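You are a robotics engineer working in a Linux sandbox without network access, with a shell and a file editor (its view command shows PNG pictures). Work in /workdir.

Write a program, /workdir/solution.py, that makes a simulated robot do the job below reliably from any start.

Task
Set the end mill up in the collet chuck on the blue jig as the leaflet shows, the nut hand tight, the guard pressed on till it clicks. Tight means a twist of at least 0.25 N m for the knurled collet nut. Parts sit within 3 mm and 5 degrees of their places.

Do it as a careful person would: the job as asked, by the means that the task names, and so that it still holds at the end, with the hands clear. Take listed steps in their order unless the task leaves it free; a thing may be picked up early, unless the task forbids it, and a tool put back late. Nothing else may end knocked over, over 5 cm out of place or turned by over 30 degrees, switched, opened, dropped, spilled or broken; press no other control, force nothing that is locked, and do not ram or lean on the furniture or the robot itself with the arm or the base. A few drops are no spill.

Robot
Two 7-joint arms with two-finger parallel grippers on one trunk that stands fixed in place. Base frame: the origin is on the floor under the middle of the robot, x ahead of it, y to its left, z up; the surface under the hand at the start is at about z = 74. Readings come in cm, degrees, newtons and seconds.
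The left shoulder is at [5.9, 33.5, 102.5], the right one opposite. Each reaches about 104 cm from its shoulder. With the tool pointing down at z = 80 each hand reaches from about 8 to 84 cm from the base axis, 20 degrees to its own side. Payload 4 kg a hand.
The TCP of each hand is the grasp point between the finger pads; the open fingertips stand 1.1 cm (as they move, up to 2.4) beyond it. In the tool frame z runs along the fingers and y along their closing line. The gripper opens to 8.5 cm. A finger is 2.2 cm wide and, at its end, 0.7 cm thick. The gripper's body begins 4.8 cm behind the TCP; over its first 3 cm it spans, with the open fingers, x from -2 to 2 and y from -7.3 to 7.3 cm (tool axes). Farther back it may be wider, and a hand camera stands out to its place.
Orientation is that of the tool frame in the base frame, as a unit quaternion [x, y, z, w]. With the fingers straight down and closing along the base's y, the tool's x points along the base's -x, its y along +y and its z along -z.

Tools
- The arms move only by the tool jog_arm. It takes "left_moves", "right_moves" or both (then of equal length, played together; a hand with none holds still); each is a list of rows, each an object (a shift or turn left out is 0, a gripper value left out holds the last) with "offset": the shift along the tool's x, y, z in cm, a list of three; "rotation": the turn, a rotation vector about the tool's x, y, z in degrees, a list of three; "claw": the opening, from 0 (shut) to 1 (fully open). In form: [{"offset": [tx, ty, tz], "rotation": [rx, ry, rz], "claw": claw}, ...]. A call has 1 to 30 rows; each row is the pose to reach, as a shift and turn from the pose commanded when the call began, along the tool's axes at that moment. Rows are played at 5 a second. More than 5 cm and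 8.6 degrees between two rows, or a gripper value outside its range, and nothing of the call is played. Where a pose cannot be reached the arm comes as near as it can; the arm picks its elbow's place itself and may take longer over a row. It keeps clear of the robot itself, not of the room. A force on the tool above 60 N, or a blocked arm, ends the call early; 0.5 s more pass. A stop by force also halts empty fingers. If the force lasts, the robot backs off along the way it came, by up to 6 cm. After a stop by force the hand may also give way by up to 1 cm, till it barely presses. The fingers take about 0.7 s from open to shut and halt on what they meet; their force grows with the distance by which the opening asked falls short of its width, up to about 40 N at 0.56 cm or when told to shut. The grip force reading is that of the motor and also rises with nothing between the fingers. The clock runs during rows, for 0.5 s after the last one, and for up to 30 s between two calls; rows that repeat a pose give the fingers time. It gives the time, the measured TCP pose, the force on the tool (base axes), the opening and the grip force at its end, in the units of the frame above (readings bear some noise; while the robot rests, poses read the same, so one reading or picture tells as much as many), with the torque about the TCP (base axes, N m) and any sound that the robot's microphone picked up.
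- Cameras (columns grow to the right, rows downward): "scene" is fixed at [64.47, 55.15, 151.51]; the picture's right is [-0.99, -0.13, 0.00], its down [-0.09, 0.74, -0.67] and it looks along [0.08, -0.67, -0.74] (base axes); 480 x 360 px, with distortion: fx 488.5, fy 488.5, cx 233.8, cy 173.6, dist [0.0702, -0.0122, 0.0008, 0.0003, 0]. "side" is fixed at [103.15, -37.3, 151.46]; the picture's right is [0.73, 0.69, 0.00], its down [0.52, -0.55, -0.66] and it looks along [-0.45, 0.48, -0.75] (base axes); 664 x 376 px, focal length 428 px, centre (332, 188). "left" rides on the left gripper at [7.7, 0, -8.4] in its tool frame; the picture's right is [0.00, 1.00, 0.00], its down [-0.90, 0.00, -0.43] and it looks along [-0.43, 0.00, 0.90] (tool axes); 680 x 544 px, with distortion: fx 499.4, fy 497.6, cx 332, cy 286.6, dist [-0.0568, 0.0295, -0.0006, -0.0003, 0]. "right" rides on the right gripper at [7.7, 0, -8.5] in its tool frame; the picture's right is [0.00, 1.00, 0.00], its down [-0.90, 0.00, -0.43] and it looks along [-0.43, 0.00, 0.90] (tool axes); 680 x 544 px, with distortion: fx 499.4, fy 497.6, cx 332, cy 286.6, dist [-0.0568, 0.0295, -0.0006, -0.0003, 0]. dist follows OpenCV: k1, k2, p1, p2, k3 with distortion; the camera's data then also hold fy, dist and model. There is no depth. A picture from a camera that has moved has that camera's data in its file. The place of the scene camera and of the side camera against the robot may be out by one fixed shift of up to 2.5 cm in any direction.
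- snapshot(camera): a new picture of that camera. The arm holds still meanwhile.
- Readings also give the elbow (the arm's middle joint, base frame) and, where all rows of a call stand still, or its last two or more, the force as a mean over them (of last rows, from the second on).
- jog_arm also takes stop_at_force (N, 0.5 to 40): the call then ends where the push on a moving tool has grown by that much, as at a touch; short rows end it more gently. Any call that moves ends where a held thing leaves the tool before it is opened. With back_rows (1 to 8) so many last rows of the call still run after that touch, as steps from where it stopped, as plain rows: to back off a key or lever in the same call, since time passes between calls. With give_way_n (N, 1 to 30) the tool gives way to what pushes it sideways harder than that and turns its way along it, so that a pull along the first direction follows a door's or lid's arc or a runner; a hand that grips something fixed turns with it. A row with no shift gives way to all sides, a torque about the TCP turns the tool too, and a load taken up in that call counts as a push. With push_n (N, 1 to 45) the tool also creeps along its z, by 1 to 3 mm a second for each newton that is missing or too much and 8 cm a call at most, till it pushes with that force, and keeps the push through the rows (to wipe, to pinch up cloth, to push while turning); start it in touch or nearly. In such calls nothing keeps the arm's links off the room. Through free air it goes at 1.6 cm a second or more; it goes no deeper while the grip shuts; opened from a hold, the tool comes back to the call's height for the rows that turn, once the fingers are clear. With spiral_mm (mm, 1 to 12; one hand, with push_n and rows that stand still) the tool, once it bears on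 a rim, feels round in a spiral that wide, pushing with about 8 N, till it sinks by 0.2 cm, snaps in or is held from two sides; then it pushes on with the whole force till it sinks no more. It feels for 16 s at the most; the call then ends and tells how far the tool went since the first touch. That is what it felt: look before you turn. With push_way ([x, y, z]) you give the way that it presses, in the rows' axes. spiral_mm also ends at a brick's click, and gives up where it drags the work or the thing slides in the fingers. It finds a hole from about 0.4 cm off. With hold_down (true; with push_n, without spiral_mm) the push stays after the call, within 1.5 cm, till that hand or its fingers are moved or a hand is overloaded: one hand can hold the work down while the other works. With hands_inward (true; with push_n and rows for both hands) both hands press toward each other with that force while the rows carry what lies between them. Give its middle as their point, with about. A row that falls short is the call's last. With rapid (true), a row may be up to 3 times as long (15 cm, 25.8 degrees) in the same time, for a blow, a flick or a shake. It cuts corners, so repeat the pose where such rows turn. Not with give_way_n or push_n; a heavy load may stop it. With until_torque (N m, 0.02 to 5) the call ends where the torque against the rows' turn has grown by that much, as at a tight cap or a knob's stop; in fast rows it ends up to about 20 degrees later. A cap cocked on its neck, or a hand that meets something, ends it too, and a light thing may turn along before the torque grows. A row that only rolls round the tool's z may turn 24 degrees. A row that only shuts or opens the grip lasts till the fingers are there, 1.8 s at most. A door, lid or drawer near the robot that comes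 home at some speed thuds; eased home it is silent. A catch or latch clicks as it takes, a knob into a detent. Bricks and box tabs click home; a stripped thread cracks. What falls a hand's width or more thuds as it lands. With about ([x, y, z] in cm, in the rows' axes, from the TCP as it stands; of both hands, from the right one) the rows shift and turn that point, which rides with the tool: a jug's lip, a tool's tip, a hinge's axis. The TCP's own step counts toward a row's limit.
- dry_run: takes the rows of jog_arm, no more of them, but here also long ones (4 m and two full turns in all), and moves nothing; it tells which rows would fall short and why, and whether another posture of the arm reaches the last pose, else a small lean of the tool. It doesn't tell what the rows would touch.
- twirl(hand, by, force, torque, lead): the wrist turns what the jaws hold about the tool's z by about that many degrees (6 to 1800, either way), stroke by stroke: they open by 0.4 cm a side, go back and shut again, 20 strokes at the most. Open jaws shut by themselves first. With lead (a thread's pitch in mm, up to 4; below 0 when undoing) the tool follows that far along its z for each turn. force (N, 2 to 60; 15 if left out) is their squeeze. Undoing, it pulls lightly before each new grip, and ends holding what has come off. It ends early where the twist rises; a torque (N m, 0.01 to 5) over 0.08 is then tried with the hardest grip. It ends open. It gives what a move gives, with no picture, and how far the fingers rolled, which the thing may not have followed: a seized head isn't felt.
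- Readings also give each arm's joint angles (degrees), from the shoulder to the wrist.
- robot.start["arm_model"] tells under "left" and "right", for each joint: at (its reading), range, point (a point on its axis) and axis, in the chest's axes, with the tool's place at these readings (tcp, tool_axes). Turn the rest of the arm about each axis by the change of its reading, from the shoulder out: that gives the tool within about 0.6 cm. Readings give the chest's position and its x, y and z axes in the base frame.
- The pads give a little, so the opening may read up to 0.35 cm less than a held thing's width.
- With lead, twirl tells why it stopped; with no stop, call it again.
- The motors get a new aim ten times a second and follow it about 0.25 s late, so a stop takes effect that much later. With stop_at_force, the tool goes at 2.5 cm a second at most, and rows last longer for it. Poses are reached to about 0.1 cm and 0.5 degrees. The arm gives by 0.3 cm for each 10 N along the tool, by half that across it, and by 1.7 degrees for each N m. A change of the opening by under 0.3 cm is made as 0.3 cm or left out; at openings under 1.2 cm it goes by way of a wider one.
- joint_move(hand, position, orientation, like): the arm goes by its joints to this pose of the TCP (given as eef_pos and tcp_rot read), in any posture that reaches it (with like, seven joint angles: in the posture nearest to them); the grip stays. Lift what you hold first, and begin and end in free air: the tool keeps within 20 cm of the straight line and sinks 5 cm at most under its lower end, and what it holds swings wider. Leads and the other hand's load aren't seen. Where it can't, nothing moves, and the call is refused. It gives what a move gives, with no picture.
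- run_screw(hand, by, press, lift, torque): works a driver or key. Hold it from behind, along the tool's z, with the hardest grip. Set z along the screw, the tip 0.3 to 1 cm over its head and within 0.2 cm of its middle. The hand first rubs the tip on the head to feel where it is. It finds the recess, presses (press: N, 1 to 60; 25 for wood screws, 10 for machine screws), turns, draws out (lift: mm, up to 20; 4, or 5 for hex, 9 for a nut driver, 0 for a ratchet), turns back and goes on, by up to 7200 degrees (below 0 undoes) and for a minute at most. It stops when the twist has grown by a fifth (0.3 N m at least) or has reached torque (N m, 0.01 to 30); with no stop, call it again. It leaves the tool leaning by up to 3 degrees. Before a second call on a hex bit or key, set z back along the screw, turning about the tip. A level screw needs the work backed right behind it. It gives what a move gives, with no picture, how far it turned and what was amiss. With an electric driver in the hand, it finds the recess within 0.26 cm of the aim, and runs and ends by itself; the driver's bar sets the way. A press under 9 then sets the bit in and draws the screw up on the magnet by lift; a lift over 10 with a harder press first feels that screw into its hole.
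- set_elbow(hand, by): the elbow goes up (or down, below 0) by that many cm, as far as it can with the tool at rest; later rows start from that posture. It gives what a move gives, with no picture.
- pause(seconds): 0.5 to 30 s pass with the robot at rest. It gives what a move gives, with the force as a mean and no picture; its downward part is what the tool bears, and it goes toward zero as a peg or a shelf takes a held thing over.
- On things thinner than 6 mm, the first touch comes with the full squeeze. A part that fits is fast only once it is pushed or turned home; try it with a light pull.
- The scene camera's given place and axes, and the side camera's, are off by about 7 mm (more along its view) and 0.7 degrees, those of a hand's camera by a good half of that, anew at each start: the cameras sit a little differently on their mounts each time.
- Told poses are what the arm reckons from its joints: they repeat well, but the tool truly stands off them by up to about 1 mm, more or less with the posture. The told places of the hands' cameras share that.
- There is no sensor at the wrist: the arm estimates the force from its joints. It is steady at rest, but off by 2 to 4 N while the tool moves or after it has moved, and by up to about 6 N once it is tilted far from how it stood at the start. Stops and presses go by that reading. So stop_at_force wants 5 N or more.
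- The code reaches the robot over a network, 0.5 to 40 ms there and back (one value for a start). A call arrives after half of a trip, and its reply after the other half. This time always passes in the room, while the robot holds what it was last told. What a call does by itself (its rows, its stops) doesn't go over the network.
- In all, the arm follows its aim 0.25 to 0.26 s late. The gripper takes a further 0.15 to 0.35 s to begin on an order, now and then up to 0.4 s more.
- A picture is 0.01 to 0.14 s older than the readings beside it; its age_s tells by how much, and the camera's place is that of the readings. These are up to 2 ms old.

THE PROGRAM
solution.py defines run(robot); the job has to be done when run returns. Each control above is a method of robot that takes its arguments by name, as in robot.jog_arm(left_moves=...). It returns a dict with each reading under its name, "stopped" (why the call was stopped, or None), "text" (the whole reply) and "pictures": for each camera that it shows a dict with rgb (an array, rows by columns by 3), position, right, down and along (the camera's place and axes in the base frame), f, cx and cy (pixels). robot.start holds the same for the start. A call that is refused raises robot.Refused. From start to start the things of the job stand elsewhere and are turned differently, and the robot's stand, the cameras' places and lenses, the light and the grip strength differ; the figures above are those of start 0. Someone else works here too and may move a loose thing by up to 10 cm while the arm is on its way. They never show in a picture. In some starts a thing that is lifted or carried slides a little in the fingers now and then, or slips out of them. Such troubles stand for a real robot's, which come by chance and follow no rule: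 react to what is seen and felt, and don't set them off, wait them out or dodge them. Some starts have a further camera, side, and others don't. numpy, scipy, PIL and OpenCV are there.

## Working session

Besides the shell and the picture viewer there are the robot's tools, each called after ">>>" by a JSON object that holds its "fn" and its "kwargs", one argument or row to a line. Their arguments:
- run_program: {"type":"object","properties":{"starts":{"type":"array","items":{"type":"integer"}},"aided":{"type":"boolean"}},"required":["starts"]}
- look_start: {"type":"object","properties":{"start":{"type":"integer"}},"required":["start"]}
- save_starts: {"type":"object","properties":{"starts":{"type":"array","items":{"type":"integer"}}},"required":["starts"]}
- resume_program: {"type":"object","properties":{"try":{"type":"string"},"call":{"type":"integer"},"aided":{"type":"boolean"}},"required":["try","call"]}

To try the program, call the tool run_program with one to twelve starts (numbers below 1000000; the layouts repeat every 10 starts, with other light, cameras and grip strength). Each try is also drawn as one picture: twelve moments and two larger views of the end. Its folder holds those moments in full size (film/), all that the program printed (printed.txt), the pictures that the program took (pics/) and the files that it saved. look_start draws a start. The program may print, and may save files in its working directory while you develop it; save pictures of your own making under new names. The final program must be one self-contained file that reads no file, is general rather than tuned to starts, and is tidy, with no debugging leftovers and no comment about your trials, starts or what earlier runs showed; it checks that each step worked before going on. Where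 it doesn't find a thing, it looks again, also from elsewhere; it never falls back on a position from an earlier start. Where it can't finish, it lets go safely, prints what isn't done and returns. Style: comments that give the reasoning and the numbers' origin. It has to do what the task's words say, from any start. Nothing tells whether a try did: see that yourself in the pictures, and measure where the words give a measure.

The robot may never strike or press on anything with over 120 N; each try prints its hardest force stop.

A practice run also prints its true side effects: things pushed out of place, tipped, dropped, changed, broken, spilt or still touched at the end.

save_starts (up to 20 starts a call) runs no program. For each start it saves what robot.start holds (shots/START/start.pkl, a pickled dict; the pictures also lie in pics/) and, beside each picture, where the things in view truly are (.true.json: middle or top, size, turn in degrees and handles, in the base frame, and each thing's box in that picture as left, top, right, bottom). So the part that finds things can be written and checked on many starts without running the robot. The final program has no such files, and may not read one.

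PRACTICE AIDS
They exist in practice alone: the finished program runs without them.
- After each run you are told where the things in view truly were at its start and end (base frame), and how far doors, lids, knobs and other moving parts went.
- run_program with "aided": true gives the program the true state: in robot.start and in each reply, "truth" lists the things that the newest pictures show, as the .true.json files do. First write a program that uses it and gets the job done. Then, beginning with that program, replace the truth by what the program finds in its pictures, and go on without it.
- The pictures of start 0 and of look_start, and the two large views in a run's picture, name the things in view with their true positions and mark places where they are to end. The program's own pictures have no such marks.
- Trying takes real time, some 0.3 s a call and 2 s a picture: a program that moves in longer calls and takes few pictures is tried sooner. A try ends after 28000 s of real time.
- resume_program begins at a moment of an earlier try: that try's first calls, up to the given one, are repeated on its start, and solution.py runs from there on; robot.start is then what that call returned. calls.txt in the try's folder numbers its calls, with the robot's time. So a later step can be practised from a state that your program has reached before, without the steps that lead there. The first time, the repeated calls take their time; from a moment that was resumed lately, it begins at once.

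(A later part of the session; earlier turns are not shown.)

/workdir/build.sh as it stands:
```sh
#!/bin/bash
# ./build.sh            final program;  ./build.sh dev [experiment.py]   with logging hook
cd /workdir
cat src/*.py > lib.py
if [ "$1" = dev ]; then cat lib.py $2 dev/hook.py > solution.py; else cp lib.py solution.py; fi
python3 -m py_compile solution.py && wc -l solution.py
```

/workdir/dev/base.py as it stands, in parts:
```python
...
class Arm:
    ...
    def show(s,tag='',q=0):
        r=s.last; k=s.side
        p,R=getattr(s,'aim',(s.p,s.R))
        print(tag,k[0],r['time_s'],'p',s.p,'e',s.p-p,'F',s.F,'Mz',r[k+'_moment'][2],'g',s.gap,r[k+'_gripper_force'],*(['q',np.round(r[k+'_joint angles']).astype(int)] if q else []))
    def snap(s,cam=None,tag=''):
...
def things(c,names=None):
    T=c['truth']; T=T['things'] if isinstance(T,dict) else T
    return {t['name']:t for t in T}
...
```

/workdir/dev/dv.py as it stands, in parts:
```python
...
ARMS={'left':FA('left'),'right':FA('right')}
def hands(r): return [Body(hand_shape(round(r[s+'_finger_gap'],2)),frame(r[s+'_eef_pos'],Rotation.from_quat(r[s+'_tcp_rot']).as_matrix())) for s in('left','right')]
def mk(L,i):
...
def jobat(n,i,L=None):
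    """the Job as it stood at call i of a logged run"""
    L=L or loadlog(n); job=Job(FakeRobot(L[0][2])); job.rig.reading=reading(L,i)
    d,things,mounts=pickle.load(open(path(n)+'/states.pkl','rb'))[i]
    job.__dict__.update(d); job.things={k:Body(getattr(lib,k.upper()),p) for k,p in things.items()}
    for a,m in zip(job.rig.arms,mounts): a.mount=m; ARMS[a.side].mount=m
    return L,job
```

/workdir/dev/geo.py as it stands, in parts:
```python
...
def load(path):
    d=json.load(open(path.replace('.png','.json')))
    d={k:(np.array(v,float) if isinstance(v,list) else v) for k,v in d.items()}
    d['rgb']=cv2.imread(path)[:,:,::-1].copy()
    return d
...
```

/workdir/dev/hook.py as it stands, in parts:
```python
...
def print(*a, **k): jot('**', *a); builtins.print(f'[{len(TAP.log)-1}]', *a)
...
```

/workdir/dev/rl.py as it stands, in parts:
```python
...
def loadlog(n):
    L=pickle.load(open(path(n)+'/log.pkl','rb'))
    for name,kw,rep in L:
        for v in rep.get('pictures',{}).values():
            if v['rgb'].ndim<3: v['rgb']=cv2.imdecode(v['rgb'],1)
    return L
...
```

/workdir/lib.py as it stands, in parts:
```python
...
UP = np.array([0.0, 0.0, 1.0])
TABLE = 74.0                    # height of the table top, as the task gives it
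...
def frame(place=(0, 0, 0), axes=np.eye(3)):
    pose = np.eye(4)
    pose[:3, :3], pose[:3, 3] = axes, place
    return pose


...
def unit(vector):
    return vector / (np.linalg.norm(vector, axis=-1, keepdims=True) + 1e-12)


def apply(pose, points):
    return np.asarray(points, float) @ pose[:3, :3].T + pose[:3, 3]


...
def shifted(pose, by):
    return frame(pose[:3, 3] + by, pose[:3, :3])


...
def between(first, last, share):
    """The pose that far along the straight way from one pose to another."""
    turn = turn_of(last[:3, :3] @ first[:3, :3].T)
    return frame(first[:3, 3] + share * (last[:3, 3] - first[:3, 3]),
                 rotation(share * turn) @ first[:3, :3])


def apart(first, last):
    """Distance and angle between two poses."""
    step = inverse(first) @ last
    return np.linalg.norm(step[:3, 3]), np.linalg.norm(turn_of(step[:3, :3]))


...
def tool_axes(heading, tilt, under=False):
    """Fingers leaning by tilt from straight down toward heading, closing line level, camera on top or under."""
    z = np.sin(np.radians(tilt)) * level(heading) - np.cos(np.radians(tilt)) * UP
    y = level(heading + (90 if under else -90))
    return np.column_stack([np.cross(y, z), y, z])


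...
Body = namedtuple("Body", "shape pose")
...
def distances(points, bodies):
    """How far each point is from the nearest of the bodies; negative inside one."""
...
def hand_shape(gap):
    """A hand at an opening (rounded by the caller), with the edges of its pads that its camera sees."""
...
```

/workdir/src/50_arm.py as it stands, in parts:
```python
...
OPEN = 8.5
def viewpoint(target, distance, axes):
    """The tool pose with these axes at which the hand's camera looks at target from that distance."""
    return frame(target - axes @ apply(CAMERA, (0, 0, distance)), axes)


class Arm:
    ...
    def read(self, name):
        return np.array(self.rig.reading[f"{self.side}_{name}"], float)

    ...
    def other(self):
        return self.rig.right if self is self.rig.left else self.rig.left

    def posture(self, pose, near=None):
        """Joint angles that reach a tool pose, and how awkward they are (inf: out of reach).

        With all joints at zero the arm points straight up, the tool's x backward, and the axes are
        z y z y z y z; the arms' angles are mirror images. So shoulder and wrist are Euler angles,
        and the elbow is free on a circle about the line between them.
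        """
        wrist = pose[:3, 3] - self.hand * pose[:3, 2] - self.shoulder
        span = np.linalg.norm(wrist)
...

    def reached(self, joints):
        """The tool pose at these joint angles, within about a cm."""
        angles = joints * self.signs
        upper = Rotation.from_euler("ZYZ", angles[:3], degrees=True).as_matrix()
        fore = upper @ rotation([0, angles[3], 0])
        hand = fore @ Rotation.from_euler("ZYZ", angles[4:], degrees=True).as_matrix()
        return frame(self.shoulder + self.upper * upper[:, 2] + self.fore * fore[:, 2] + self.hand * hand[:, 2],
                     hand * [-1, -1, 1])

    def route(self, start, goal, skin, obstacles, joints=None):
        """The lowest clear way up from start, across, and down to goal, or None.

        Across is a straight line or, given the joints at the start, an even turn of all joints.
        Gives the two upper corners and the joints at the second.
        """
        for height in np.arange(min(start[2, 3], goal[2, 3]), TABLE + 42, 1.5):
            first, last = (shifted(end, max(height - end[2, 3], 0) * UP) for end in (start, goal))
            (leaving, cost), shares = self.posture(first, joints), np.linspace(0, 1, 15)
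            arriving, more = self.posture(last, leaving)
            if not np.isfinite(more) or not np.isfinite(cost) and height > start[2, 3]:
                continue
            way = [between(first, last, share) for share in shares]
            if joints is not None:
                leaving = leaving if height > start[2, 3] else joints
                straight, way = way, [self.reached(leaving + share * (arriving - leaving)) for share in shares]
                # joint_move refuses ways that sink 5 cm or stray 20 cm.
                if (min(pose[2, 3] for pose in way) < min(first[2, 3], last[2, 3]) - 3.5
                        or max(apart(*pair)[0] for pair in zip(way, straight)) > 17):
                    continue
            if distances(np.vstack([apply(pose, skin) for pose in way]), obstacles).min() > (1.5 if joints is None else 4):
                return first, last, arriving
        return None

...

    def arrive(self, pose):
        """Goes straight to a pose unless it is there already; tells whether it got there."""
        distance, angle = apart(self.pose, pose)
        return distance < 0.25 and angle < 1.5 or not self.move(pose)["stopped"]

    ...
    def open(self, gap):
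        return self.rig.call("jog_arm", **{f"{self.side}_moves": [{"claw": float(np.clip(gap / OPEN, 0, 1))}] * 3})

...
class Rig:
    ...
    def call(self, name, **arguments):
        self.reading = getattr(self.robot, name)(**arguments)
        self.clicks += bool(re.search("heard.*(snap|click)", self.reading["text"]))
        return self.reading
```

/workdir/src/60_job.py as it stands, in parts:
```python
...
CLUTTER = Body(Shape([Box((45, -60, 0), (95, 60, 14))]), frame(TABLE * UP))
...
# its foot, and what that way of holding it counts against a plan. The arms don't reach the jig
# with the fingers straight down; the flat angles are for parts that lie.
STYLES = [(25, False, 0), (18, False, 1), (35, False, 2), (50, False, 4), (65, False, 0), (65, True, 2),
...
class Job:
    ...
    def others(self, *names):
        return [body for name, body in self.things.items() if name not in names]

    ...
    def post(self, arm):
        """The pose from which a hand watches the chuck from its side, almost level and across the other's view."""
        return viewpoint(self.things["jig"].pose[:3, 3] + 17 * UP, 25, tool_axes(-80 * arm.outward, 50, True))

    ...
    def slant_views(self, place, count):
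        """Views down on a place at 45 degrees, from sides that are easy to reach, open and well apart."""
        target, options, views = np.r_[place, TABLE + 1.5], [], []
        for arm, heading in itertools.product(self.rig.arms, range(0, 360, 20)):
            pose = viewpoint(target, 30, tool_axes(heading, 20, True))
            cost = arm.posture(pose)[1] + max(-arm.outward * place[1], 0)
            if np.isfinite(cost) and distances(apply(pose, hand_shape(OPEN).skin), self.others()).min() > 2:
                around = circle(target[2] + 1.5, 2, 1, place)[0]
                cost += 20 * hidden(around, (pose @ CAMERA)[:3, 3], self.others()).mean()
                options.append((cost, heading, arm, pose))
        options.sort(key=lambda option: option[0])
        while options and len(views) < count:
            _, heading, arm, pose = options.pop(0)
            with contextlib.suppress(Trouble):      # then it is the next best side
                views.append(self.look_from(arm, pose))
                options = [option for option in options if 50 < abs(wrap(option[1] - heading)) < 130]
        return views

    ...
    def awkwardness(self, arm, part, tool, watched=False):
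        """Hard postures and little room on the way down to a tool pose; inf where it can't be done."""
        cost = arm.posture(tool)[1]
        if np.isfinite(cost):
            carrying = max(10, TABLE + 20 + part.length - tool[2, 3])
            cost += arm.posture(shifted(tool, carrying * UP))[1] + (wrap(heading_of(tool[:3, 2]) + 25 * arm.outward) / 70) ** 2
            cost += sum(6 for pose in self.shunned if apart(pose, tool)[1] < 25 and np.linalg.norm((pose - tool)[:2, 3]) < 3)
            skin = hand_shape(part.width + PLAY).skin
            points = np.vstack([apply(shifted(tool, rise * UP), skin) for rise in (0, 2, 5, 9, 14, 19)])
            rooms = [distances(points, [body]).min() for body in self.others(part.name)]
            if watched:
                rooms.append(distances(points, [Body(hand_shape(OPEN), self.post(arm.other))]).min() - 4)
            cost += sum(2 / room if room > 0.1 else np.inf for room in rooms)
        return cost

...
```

```bash
cd /workdir && python3 - <<'E'
p='src/50_arm.py'; s=open(p).read()
a=s.index("    def posture(self"); b=s.index("    def reached(")
s=s[:a]+'''    def postures(self, pose):
        """Sets of joint angles that reach a tool pose, and how awkward each is (inf: not to be taken).

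        With all joints at zero the arm points straight up, the tool's x backward, and the axes are
        z y z y z y z; the arms' angles are mirror images. So shoulder and wrist are Euler angles,
        and the elbow is free on a circle about the line between them. The wrist stays bent the
        way it is at the start: turning it over swings the tool wide.
        """
        wrist = pose[:3, 3] - self.hand * pose[:3, 2] - self.shoulder
        span = np.linalg.norm(wrist)
        cosine = (span ** 2 - self.upper ** 2 - self.fore ** 2) / (2 * self.upper * self.fore)
        if abs(cosine) > 0.96:                          # all but stretched, or folded
            return np.full((1, 7), np.nan), np.full(1, np.inf)
        bend, way = np.degrees(np.arccos(cosine)), wrist / span
        along = (span ** 2 + self.upper ** 2 - self.fore ** 2) / (2 * span)
        swivel = np.arange(-10, 100, 5.0)               # from elbow on top to elbow out at the side
        top = unit(UP - way[2] * way) * np.sqrt(self.upper ** 2 - along ** 2)
        elbows = along * way + Rotation.from_rotvec(np.outer(-self.outward * swivel, way), degrees=True).apply(top)
        z, y = unit(elbows), unit(np.cross(elbows, wrist))
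        upper = Rotation.from_matrix(np.stack([np.cross(y, z), y, z], -1))
        hand = (upper * Rotation.from_euler("y", bend, degrees=True)).inv() * Rotation.from_matrix(
            pose[:3, :3] * [-1, -1, 1])
        angles = self.signs * np.c_[upper.as_euler("ZYZ", degrees=True), np.full(len(swivel), bend),
                                    hand.as_euler("ZYZ", degrees=True)]
        room = np.minimum(angles - self.limits[:, 0], self.limits[:, 1] - angles).min(1)
        sideways = self.outward * (elbows[:, 1] + self.shoulder[1])
        cost = (((swivel - 30) / 30) ** 2 + (angles[:, 4] / 120) ** 2
                + (np.maximum(35 - angles[:, 5], 0) / 12) ** 2      # a straight wrist jams
                + (np.maximum(30 - room, 0) / 12) ** 2)
        # A wall stands at the table's end, so the elbows stay as far in as they are at the start.
        cost[(room < 6) | (sideways > 44) | (sideways < 20)] = np.inf
        return angles, cost

    def strain(self, pose):
        return self.postures(pose)[1].min()

'''+s[b:]
a=s.index("    def route(self"); b=s.index("    def arrive(")
s=s[:a]+'''    def route(self, start, goal, joints, skin, obstacles, straight):
        """The lowest clear way up from start, across, and down to goal, or None.

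        Across is a straight line or else an even turn of all joints. Gives the two upper corners
        and the joints at the second.
        """
        shares = np.linspace(0, 1, 15)
        for height in np.arange(min(start[2, 3], goal[2, 3]), TABLE + 42, 1.5):
            first, last = (shifted(end, max(height - end[2, 3], 0) * UP) for end in (start, goal))
            angles, _ = self.postures(first)
            leaving = angles[abs(angles - joints).sum(1).argmin()] if height > start[2, 3] else joints
            angles, cost = self.postures(last)
            cost += (abs(angles - leaving).max(1) / 100) ** 2
            if not np.isfinite(cost).any():
                continue
            arriving = angles[cost.argmin()]
            way = [between(first, last, share) for share in shares]
            if not straight:
                direct, way = way, [self.reached(leaving + share * (arriving - leaving)) for share in shares]
                # joint_move refuses ways that sink 5 cm or stray 20 cm.
                if (min(pose[2, 3] for pose in way) < min(first[2, 3], last[2, 3]) - 3.5
                        or max(apart(*pair)[0] for pair in zip(way, direct)) > 17):
                    continue
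            if distances(np.vstack([apply(pose, skin) for pose in way]), obstacles).min() > (1.5 if straight else 4):
                return first, last, arriving
        return None

    def ways(self, goal, skin, obstacles, loaded):
        """The clear ways to a pose, the simplest first; each is a list of legs (stop, straight, route)."""
        def through(stops, straight):
            pose, joints, legs = self.pose, self.read("joint angles"), []
            for stop in stops:
                route = self.route(pose, stop, joints, skin, obstacles, straight)
                if route is None:
                    return
                pose, joints = stop, route[2]
                legs.append((stop, straight, route))
            yield legs

        # Jogs go straight but let the elbow drift, so they serve for carrying and for short ways.
        distance, angle = apart(self.pose, goal)
        if angle < 70 and loaded or angle < 15 and distance < 12:
            yield from through([goal], True)
        # Large turns of the hand are made at a hub: high up and near the shoulder.
        hub = np.array([56, 22 * self.outward, TABLE + 36])
        over, under = (frame(hub, tool_axes(-15 * self.outward, 20, under)) for under in (False, True))
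        for before, after in (([], []), ([frame(hub, self.pose[:3, :3])], [frame(hub, goal[:3, :3])])):
            for stops in ([], [over], [under], [over, under], [under, over]):
                yield from through([*before, *stops, *after, goal], False)
        yield from through([goal], True)

    def travel(self, goal, obstacles, load=None):
        """Takes the hand, with a load (a Body in the tool frame), over the obstacles to a pose; tells whether it got there."""
        skin = hand_shape(round(self.gap, 1)).skin
        if load is not None:
            skin = np.vstack([skin, apply(load.pose, load.shape.skin)])
        for legs in self.ways(goal, skin, obstacles, load is not None):
            with contextlib.suppress(self.rig.robot.Refused):
                return all(self.follow(*leg) for leg in legs) and apart(self.pose, goal)[0] < 0.6
        return False

    def follow(self, stop, straight, route):
        first, last, joints = route
        if not self.arrive(first):
            return False
        if straight:
            return self.arrive(last) and self.arrive(stop)
        reply = self.rig.call("joint_move", hand=self.side, position=last[:3, 3].tolist(), like=joints.tolist(),
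                              orientation=Rotation.from_matrix(last[:3, :3]).as_quat().tolist())
        return not reply["stopped"] and self.arrive(stop)

'''+s[b:]
open(p,'w').write(s)
p='src/60_job.py'; s=open(p).read()
import re
s=s.replace("arm.posture(pose)[1]","arm.strain(pose)").replace("arm.posture(tool)[1]","arm.strain(tool)").replace("arm.posture(shifted(tool, carrying * UP))[1]","arm.strain(shifted(tool, carrying * UP))")
open(p,'w').write(s)
E
./build.sh dev; cat > /tmp/r6.py <<'E'
from dv import *
import random,sys
L,job=jobat('runs/023_start5',len(loadlog('runs/023_start5'))-8)
random.seed(1); rng=np.random.default_rng(int(sys.argv[1]))
def poses(arm):
    o=arm.outward
    P={'park':frame((58, 27 * o, TABLE + 28), tool_axes(-10 * o, 25)),'post':job.post(arm)}
    P['inspect']=viewpoint(np.array([73,2,rng.uniform(87,93.5)]), 21, tool_axes(-15 * o, 55))
    P['survey']=viewpoint(np.r_[rng.uniform(56,78),o*rng.uniform(0,40), TABLE], 37, tool_axes(-10 * o, 28))
    for k in range(50):
        P['slant']=viewpoint(np.r_[rng.uniform(56,78),o*rng.uniform(-5,30), 75.5], 30, tool_axes(rng.uniform(0,360), 20,True))
        if arm.strain(P['slant'])<3 and distances(apply(P['slant'],hand_shape(OPEN).skin),job.others()).min()>2: break
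    for name,f in (('pick',lambda:frame((rng.uniform(55,76),o*rng.uniform(-5,30),rng.uniform(76,84)),tool_axes(rng.uniform(0,360),rng.uniform(0,35),rng.random()<.4))),('hover',lambda:frame((73,2,rng.uniform(98,100)),tool_axes(rng.uniform(0,360),rng.choice([25,25,65,78,90]),rng.random()<.3)))):
        for k in range(300):
            P[name]=f()
            if arm.strain(P[name])+arm.strain(shifted(P[name],(106-P[name][2,3])*UP))<6 and distances(apply(P[name],hand_shape(3.).skin),[Body(hand_shape(OPEN),job.post(arm.other))]).min()>4: break
    return P
def put(arm,pose):
    a,c=arm.postures(pose); job.rig.reading=dict(job.rig.reading,**{arm.side+'_eef_pos':pose[:3,3],arm.side+'_tcp_rot':Rotation.from_matrix(pose[:3,:3]).as_quat(),arm.side+'_joint angles':a[c.argmin()]})
import collections; C=collections.Counter(); t0=time.time()
for k in range(250):
    arm=job.rig.arms[k%2]; A,B=poses(arm),poses(arm); a,b=random.choice(list(A)),random.choice(list(B))
    if k%3==0: a,b='pick','hover'
    put(arm,A[a]); put(arm.other,job.post(arm.other)); skin=hand_shape(3.).skin; loaded=(a,b)==('pick','hover')
    w=next(arm.ways(B[b],skin,[CLUTTER,arm.other.body]+[job.things[n] for n in job.placed],loaded),None)
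    if w is None:
        put(arm.other,poses(arm.other)['park']); w=next(arm.ways(B[b],skin,[CLUTTER,arm.other.body]+[job.things[n] for n in job.placed],loaded),None); C['parked']+=1
    C[None if w is None else (len(w),w[0][1])]+=1
    if w is None or (w[0][1] and apart(A[a],B[b])[1]>70): print(arm.side,a,b,'NONE' if w is None else 'straight',A[a][:3,3],B[b][:3,3],arm.read('joint angles').round(),arm.postures(B[b])[0][arm.postures(B[b])[1].argmin()].round())
print(C,time.time()-t0)
E
./py /tmp/r6.py 0
```

```text
1523 solution.py
right hover hover straight [73.    2.   99.51] [73.    2.   99.16] [  19.   57.  -30.  101.  156.   77. -147.] [  -0.   49.  -27.  100. -146.   39.   -1.]
right pick hover straight [ 67.77 -27.72  77.15] [73.    2.   99.31] [ -8.  53. -32. 100.  92.  36.  77.] [  -5.   59.  -36.  102. -150.   54.   14.]
right pick hover straight [ 62.57 -19.67  83.13] [73.    2.   98.16] [  -7.   53.  -38.   74.   30.   62. -130.] [ 19.  63. -40.  97. 152.  86.  42.]
left inspect slant straight [65.45  4.02 94.49] [61.08 -6.83 91.2 ] [   2.   42.  -47.  110.  123.   45. -119.] [ 22.  57. -54.  60.  63.  77.  99.]
left pick hover straight [65.3  10.55 81.89] [73.    2.   99.18] [  6.  60. -35.  59.  30.  69.  67.] [  22.   55.  -25.  104.  152.   80. -152.]
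right pick hover straight [ 58.63 -13.13  79.56] [73.    2.   99.39] [   8.   48.  -35.  100.   71.   43. -100.] [ -10.   54.  -45.  100. -157.   33. -159.]
right pick hover straight [ 63.48 -12.85  81.24] [73.    2.   98.33] [ -9.  62. -59.  77.  57.  63. 155.] [  -4.   60.  -35.  102. -151.   56.   16.]
left pick hover straight [57.33  7.18 83.69] [73.    2.   98.64] [  8.  52. -38.  75.  33.  64. 104.] [  -8.   59.  -36.  106. -150.   58.   16.]
Counter({(1, False): 147, (2, False): 56, (1, True): 46, (3, False): 1}) 171.54637169837952
```

```bash
cd /workdir; wc -l src/*.py; ls runs | tail -20
```

```text
  114 src/10_head.py
  141 src/20_shapes.py
   64 src/30_things.py
  345 src/40_vision.py
  207 src/50_arm.py
  585 src/60_job.py
 1456 total
013_start0
014_start0
015_start4
016_start10
017_start10
018_start10
019_start10
020_start10
021_start10
022_start0
022_start10
023_start1
023_start2
023_start3
023_start4
023_start5
023_start6
023_start7
023_start8
023_start9
```

```bash
cd /workdir; cat src/10_head.py src/20_shapes.py src/30_things.py
```

```text
"""Sets an end mill up in the collet chuck on the blue jig.

Lengths are in cm, angles in degrees, forces in N; poses are 4 x 4 matrices.
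"""
import contextlib
import copy
import functools
import itertools
import re
from collections import Counter, namedtuple

import cv2
import numpy as np
from scipy.ndimage import map_coordinates
from scipy.spatial.transform import Rotation

UP = np.array([0.0, 0.0, 1.0])
TABLE = 74.0                    # height of the table top, as the task gives it
TABLE_FRONT = 48.5              # x of its near edge


class Trouble(Exception):
    """A step did not work out; the message says how."""


# --------------------------------------------------------------------------- poses

def frame(place=(0, 0, 0), axes=np.eye(3)):
    pose = np.eye(4)
    pose[:3, :3], pose[:3, 3] = axes, place
    return pose


def rotation(vector):
    return Rotation.from_rotvec(vector, degrees=True).as_matrix()


def turn_of(axes):
    """The rotation vector of a rotation matrix."""
    return Rotation.from_matrix(axes).as_rotvec(degrees=True)


def unit(vector):
    return vector / (np.linalg.norm(vector, axis=-1, keepdims=True) + 1e-12)


def apply(pose, points):
    return np.asarray(points, float) @ pose[:3, :3].T + pose[:3, 3]


def inverse(pose):
    return frame(-pose[:3, :3].T @ pose[:3, 3], pose[:3, :3].T)


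def shifted(pose, by):
    return frame(pose[:3, 3] + by, pose[:3, :3])


def turned(pose, vector, pivot):
    """The pose, turned by a rotation vector about a point (both in the base frame)."""
    turn = rotation(vector)
    return frame(pivot + turn @ (pose[:3, 3] - pivot), turn @ pose[:3, :3])


def between(first, last, share):
    """The pose that far along the straight way from one pose to another."""
    turn = turn_of(last[:3, :3] @ first[:3, :3].T)
    return frame(first[:3, 3] + share * (last[:3, 3] - first[:3, 3]),
                 rotation(share * turn) @ first[:3, :3])


def apart(first, last):
    """Distance and angle between two poses."""
    step = inverse(first) @ last
    return np.linalg.norm(step[:3, 3]), np.linalg.norm(turn_of(step[:3, :3]))


def swing_to(start, goal):
    """The shortest rotation vector that takes one direction into another."""
    normal = np.cross(start, goal)
    return unit(normal) * np.degrees(np.arctan2(np.linalg.norm(normal), np.dot(start, goal)))


def level(heading):
    return np.array([np.cos(np.radians(heading)), np.sin(np.radians(heading)), 0.0])


def heading_of(vector):
    return np.degrees(np.arctan2(vector[1], vector[0]))


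def wrap(angle, period=360):
    return (angle + period / 2) % period - period / 2


def tool_axes(heading, tilt, under=False):
    """Fingers leaning by tilt from straight down toward heading, closing line level, camera on top or under."""
    z = np.sin(np.radians(tilt)) * level(heading) - np.cos(np.radians(tilt)) * UP
    y = level(heading + (90 if under else -90))
    return np.column_stack([np.cross(y, z), y, z])


def steps(reach, step):
    """Even steps from -reach to reach, through zero."""
    return step * np.arange(-round(reach / step), round(reach / step) + 1)


def grid(*spans):
    """All sums of steps along some directions; a span is (direction, reach, step)."""
    shifts = np.zeros((1, 3))
    for direction, reach, step in spans:
        shifts = (shifts[:, None] + np.outer(steps(reach, step), direction)).reshape(-1, 3)
    return shifts


# --------------------------------------------------------------------------- shapes

class Box:
    def __init__(self, low, high):
        low, high = np.minimum(low, high), np.maximum(low, high)
        self.middle, self.half = (low + high) / 2, (high - low) / 2
        self.radius = np.linalg.norm(self.half)

    def distance(self, points):
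        """Signed distance from the surface, negative inside."""
        beyond = np.abs(points - self.middle) - self.half
        return np.linalg.norm(np.maximum(beyond, 0), axis=-1) + np.minimum(beyond.max(-1), 0)

    def skin(self, spacing):
        """Points all over the surface."""
        lines = [np.linspace(-h, h, int(np.ceil(2 * h / spacing)) + 1) for h in self.half]
        points = np.stack(np.meshgrid(*lines), -1).reshape(-1, 3) + self.middle
        return points[self.distance(points) > -1e-6]


class Turned:
    """A body of revolution about z. The outside and the bore are lists of (z, radius), z rising."""

    def __init__(self, outside, bore=((0, -9),)):
        self.outside, self.bore = np.array(outside, float).T, np.array(bore, float).T
        self.low, self.high = self.outside[0, [0, -1]]
        self.middle = UP * (self.low + self.high) / 2
        self.radius = np.hypot((self.high - self.low) / 2, self.outside[1].max())

    def distance(self, points):
        r, z = np.hypot(points[..., 0], points[..., 1]), points[..., 2]
        across = np.maximum(r - np.interp(z, *self.outside), np.interp(z, *self.bore) - r)
        along = np.maximum(self.low - z, z - self.high)
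        return np.hypot(np.maximum(across, 0), np.maximum(along, 0)) + np.minimum(np.maximum(across, along), 0)

    def skin(self, spacing):
        heights = np.linspace(self.low, self.high, int(np.ceil((self.high - self.low) / spacing)) + 1)
        return np.vstack([circle(z, np.interp(z, *self.outside), spacing)[0] for z in heights])


class Slotted(Turned):
    """The holder: its flange has a slot on either side along x, 1.61 wide and down to 1.63 from the axis."""

    def distance(self, points):
        in_slot = np.minimum(0.805 - abs(points[..., 1]), abs(points[..., 0]) - 1.63)
        return np.maximum(super().distance(points), in_slot)


def circle(z, radius, spacing, middle=(0, 0)):
    """Points on a level circle, and the step from each to the next."""
    count = max(12, int(2 * np.pi * radius / spacing))
    around = np.exp(2j * np.pi * np.arange(count) / count)
    points, onward = complex(*middle) + radius * around, radius * around * 2j * np.pi / count
    return np.c_[points.real, points.imag, np.full(count, z)], np.c_[onward.real, onward.imag, np.zeros(count)]


def line(start, end, spacing):
    start, end = np.array(start, float), np.array(end, float)
    count = max(2, int(np.linalg.norm(end - start) / spacing))
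    onward = np.tile((end - start) / count, (count, 1))
    return start + onward * (np.arange(count)[:, None] + 0.5), onward


def rectangle(x, y, z):
    """The four sides of a level rectangle with these half sizes."""
    corners = [(x, y, z), (-x, y, z), (-x, -y, z), (x, -y, z)]
    return list(zip(corners, corners[1:] + corners[:1]))


class Shape:
    """What a thing fills (solids) and the edges that a picture shows of it.

    rings are (z, radius) or (z, radius, x, y); flanks are (z0, r0, z1, r1), stretches of a round
    side whose outline depends on where it is seen from; lines are pairs of end points.
    """

    def __init__(self, solids, rings=(), flanks=(), lines=(), spacing=0.15):
        self.solids, self.flanks, self.spacing = solids, flanks, spacing
        self.edges = [circle(ring[0], ring[1], spacing, ring[2:] or (0, 0)) for ring in rings]
        self.edges += [line(*ends, spacing) for ends in lines]

    def middle(self):
        return (self.skin.min(0) + self.skin.max(0)) / 2

    def radius(self):
        return np.linalg.norm(self.skin - self.middle, axis=1).max()

    def skin(self):
        """Points all over the surface, closer together on the smaller solids."""
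        return np.vstack([solid.skin(min(0.3 + solid.radius / 10, 1.5)) for solid in self.solids])

    def outline(self, eye):
        """Points on the edges as seen from eye (in the shape's frame), and the step along each."""
        edges, away = list(self.edges), np.hypot(eye[0], eye[1])
        for z0, r0, z1, r1 in self.flanks:
            # The line of sight grazes the cone where the cone's radius, carried on to the eye's
            # height, is the eye's distance from the axis times the cosine of the angle round it.
            cosine = (r0 + (r1 - r0) * (eye[2] - z0) / (z1 - z0)) / max(away, 1e-6)
            for side in (-1, 1) if abs(cosine) < 1 else ():
                outward = level(heading_of(eye) + side * np.degrees(np.arccos(cosine)))
                edges.append(line(r0 * outward + z0 * UP, r1 * outward + z1 * UP, self.spacing))
        points, onward = (np.vstack(column) for column in zip(*edges))
        on_body = np.min([solid.distance(points) for solid in self.solids], 0) < 0.1     # slots cut rings short
        return points[on_body], onward[on_body]


Body = namedtuple("Body", "shape pose")


def hidden(points, eye, bodies):
    """Which of the points the bodies hide from eye."""
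    ways = unit(eye - points)
    lengths = np.linalg.norm(eye - points, axis=1) - 2      # a camera's own housing hides nothing
    covered = np.zeros(len(points), bool)
    for shape, pose in bodies:
        starts, local_ways = apply(inverse(pose), points), ways @ pose[:3, :3]
        for solid in shape.solids:
            # Only the stretch of each ray within the solid's bounding ball is sampled.
            nearest = ((solid.middle - starts) * local_ways).sum(1)
            chord = solid.radius ** 2 - ((solid.middle - starts) ** 2).sum(1) + nearest ** 2
            half = np.sqrt(np.maximum(chord, 0))
            first, last = np.maximum(nearest - half, 0.05), np.minimum(nearest + half, lengths)
            rays = np.flatnonzero((last > first) & ~covered)
            along = first[rays, None] + np.outer((last - first)[rays], np.linspace(0, 1, 28) ** 1.5)
            samples = starts[rays, None] + along[..., None] * local_ways[rays, None]
            covered[rays] = solid.distance(samples).min(1, initial=1) < -0.03
    return covered


def distances(points, bodies):
    """How far each point is from the nearest of the bodies; negative inside one."""
    nearest = np.full(len(points), np.inf)
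    for shape, pose in bodies:
        local = apply(inverse(pose), points)
        nearest = np.min([nearest, *(solid.distance(local) for solid in shape.solids)], 0)
    return nearest



# --------------------------------------------------------------------------- the things
# All sizes are measured from pictures. The jig and the racks have their origin in the middle of
# their foot, the parts in the middle of the end that is on top in the chuck.

SCREWS = list(itertools.product((-3.2, 3.2), (-4.8, 4.8)))
JIG = Shape([Box((-4.47, -5.97, 0), (4.47, 5.97, 1.08)), Turned([(1.1, 3.2), (8.76, 3.2)], [(0, 1.7)]),
             *(Box((-0.7, 1.8 * side, 8.8), (0.7, 3.1 * side, 9.8)) for side in (-1, 1)),       # the keys
             *(Box((x - 0.3, y - 0.3, 1), (x + 0.3, y + 0.3, 1.57)) for x, y in SCREWS)],
            rings=[(8.76, 3.2), (8.76, 1.7)] + [(1.575, 0.2, x, y) for x, y in SCREWS],
            flanks=[(1.5, 3.2, 8.6, 3.2)], lines=rectangle(4.476, 5.972, 1.08))
STAND = Shape([Box((-5, -5, 0), (5, 5, 0.8)), Turned([(0.8, 2.5), (8.8, 2.5)], [(0, 1.6)])],
              flanks=[(1, 2.5, 8.7, 2.5)], lines=rectangle(5, 5, 0.8), spacing=0.25)
BLOCK = Shape([Box((-8.5, -2.5, 0), (8.5, 2.5, 2.6))], lines=rectangle(8.5, 2.5, 2.6), spacing=0.25)

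SLOTS = [ends for x, y in itertools.product((-1, 1), (-0.805, 0.805)) for ends in (
    [(1.62 * x, y, -3.2), (2.15 * x, y, -3.2)], [(1.62 * x, y, -3.2), (1.62 * x, 0, -3.2)],
    [(1.62 * x, y, -3.2), (1.62 * x, y, -5.18)],
    [(2.15 * x, y, -3.2), (2.15 * x, y, -3.8)], [(2.15 * x, y, -4.6), (2.15 * x, y, -5.18)])]
HOLDER = Shape([Turned([(-3.2, 1.45), (-0.1, 1.5), (0, 1.38)], [(-0.2, 1.02), (0, 1.16)]),      # nose
                Slotted([(-5.18, 2.29), (-3.2, 2.29)]),                                         # flange
                Turned([(-10.4, 0.86), (-5.18, 1.6)]), Turned([(-12.3, 0.4), (-10.4, 0.4)])],   # taper, stud
               rings=[(0, 1.38), (0, 1.16), (-0.2, 1.02), (-1.6, 1.5), (-3.2, 2.29), (-5.18, 2.29), (-10.4, 0.86)],
               flanks=[(-3.1, 1.45, -0.1, 1.5), (-10.2, 0.885, -5.2, 1.6), (-11.6, 0.4, -10.5, 0.4)],
               lines=SLOTS, spacing=0.1)
COLLET = Shape([Turned([(-3.8, 0.9), (-3.6, 1), (-0.2, 1), (0, 0.9)],                            # both ends are alike
                       [(-3.8, 0.63), (-3.67, 0.52), (-0.13, 0.52), (0, 0.63)])],
               rings=[(0, 0.9), (0, 0.63), (-0.13, 0.52), (-3.67, 0.52), (-3.8, 0.63), (-3.8, 0.9)],
               flanks=[(-3.6, 1, -0.2, 1)], spacing=0.08)
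MILL = Shape([Turned([(-8.9, 0.5), (0, 0.5)])], rings=[(0, 0.5), (-8.9, 0.48)],
             flanks=[(-8.8, 0.5, -3.4, 0.5), (-3.4, 0.47, -0.1, 0.47)], spacing=0.08)
NUT = Shape([Turned([(-2.6, 2.07), (-0.4, 2.07), (0, 1.78)], [(-0.4, 1.58), (-0.39, 0.71)])],
            rings=[(0, 1.78), (0, 0.71), (-0.4, 2.07), (-2.6, 2.07), (-2.6, 1.6)],
            flanks=[(-2.5, 2.09, -0.5, 2.09)], spacing=0.12)
GUARD = Shape([Turned([(-3.6, 0.9), (-0.2, 0.9), (0, 0.76)], [(-3.6, 0.72), (-3.4, 0.52), (-0.41, 0.52), (-0.4, -9)])],
              rings=[(0, 0.76), (-0.2, 0.9), (-3.6, 0.9), (-3.4, 0.52)], flanks=[(-3.5, 0.9, -0.2, 0.9)], spacing=0.08)

# A hand's camera in the tool frame, as told: its right, its down and the way it looks.
CAMERA = frame((7.69, 0, -8.475), np.transpose([(0, 1, 0), (-0.9028, 0, -0.43), (-0.43, 0, 0.9028)]))


def finger_reach(gap):
    """How far the fingertips stand beyond the TCP: they ride on links 5.7 long."""
    return np.sqrt(5.73 ** 2 - (gap / 2 - 0.46) ** 2) - 3.21


@functools.lru_cache(maxsize=None)
def hand_shape(gap):
    """A hand at an opening (rounded by the caller), with the edges of its pads that its camera sees."""
    tip, half, lines = finger_reach(gap), gap / 2, []
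    solids = [Turned([(-36, 4.7), (-13.5, 4.7), (-13.4, 4.2), (-8.5, 4.2)]),           # wrist and body
              Box((-3.5, -4, -8.5), (3.5, 4, -6.5)),
              Box((6, -2.2, -8.6), (10, 2.2, -12.5)), Box((-7.3, -2.2, -7.8), (0, 2.2, -12))]   # cameras
    for side in (-1, 1):
        face, strip, back = side * half, side * (half + 0.13), side * (half + 0.64)
        solids += [Box((-1.1, face, tip), (1.1, back, tip - 3.8)),
                   Box((-0.7, back, tip - 0.8), (0.7, side * (half + 1.4), tip - 3.8)),
                   Box((-1.5, back, tip - 3.8), (1.5, side * (half + 3.1), tip - 5.8)),
                   Box((-2, side * 0.7, tip - 5.8), (2, side * max(half + 3.1, 6.5), -9))]
        lines += [((1.11, y, tip - 3.7), (1.11, y, tip - 0.6)) for y in (strip, back)]
        lines += [((1.11, strip, tip - 3.8), (1.11, back, tip - 3.8)), ((-0.5, face, tip), (0.5, face, tip)),
                  ((-1.11, face, tip - 2.6), (-1.11, face, tip - 0.6)), ((0.8, face, tip + 0.05), (0.8, back, tip + 0.05))]
    return Shape(solids, lines=lines, spacing=0.1)
```

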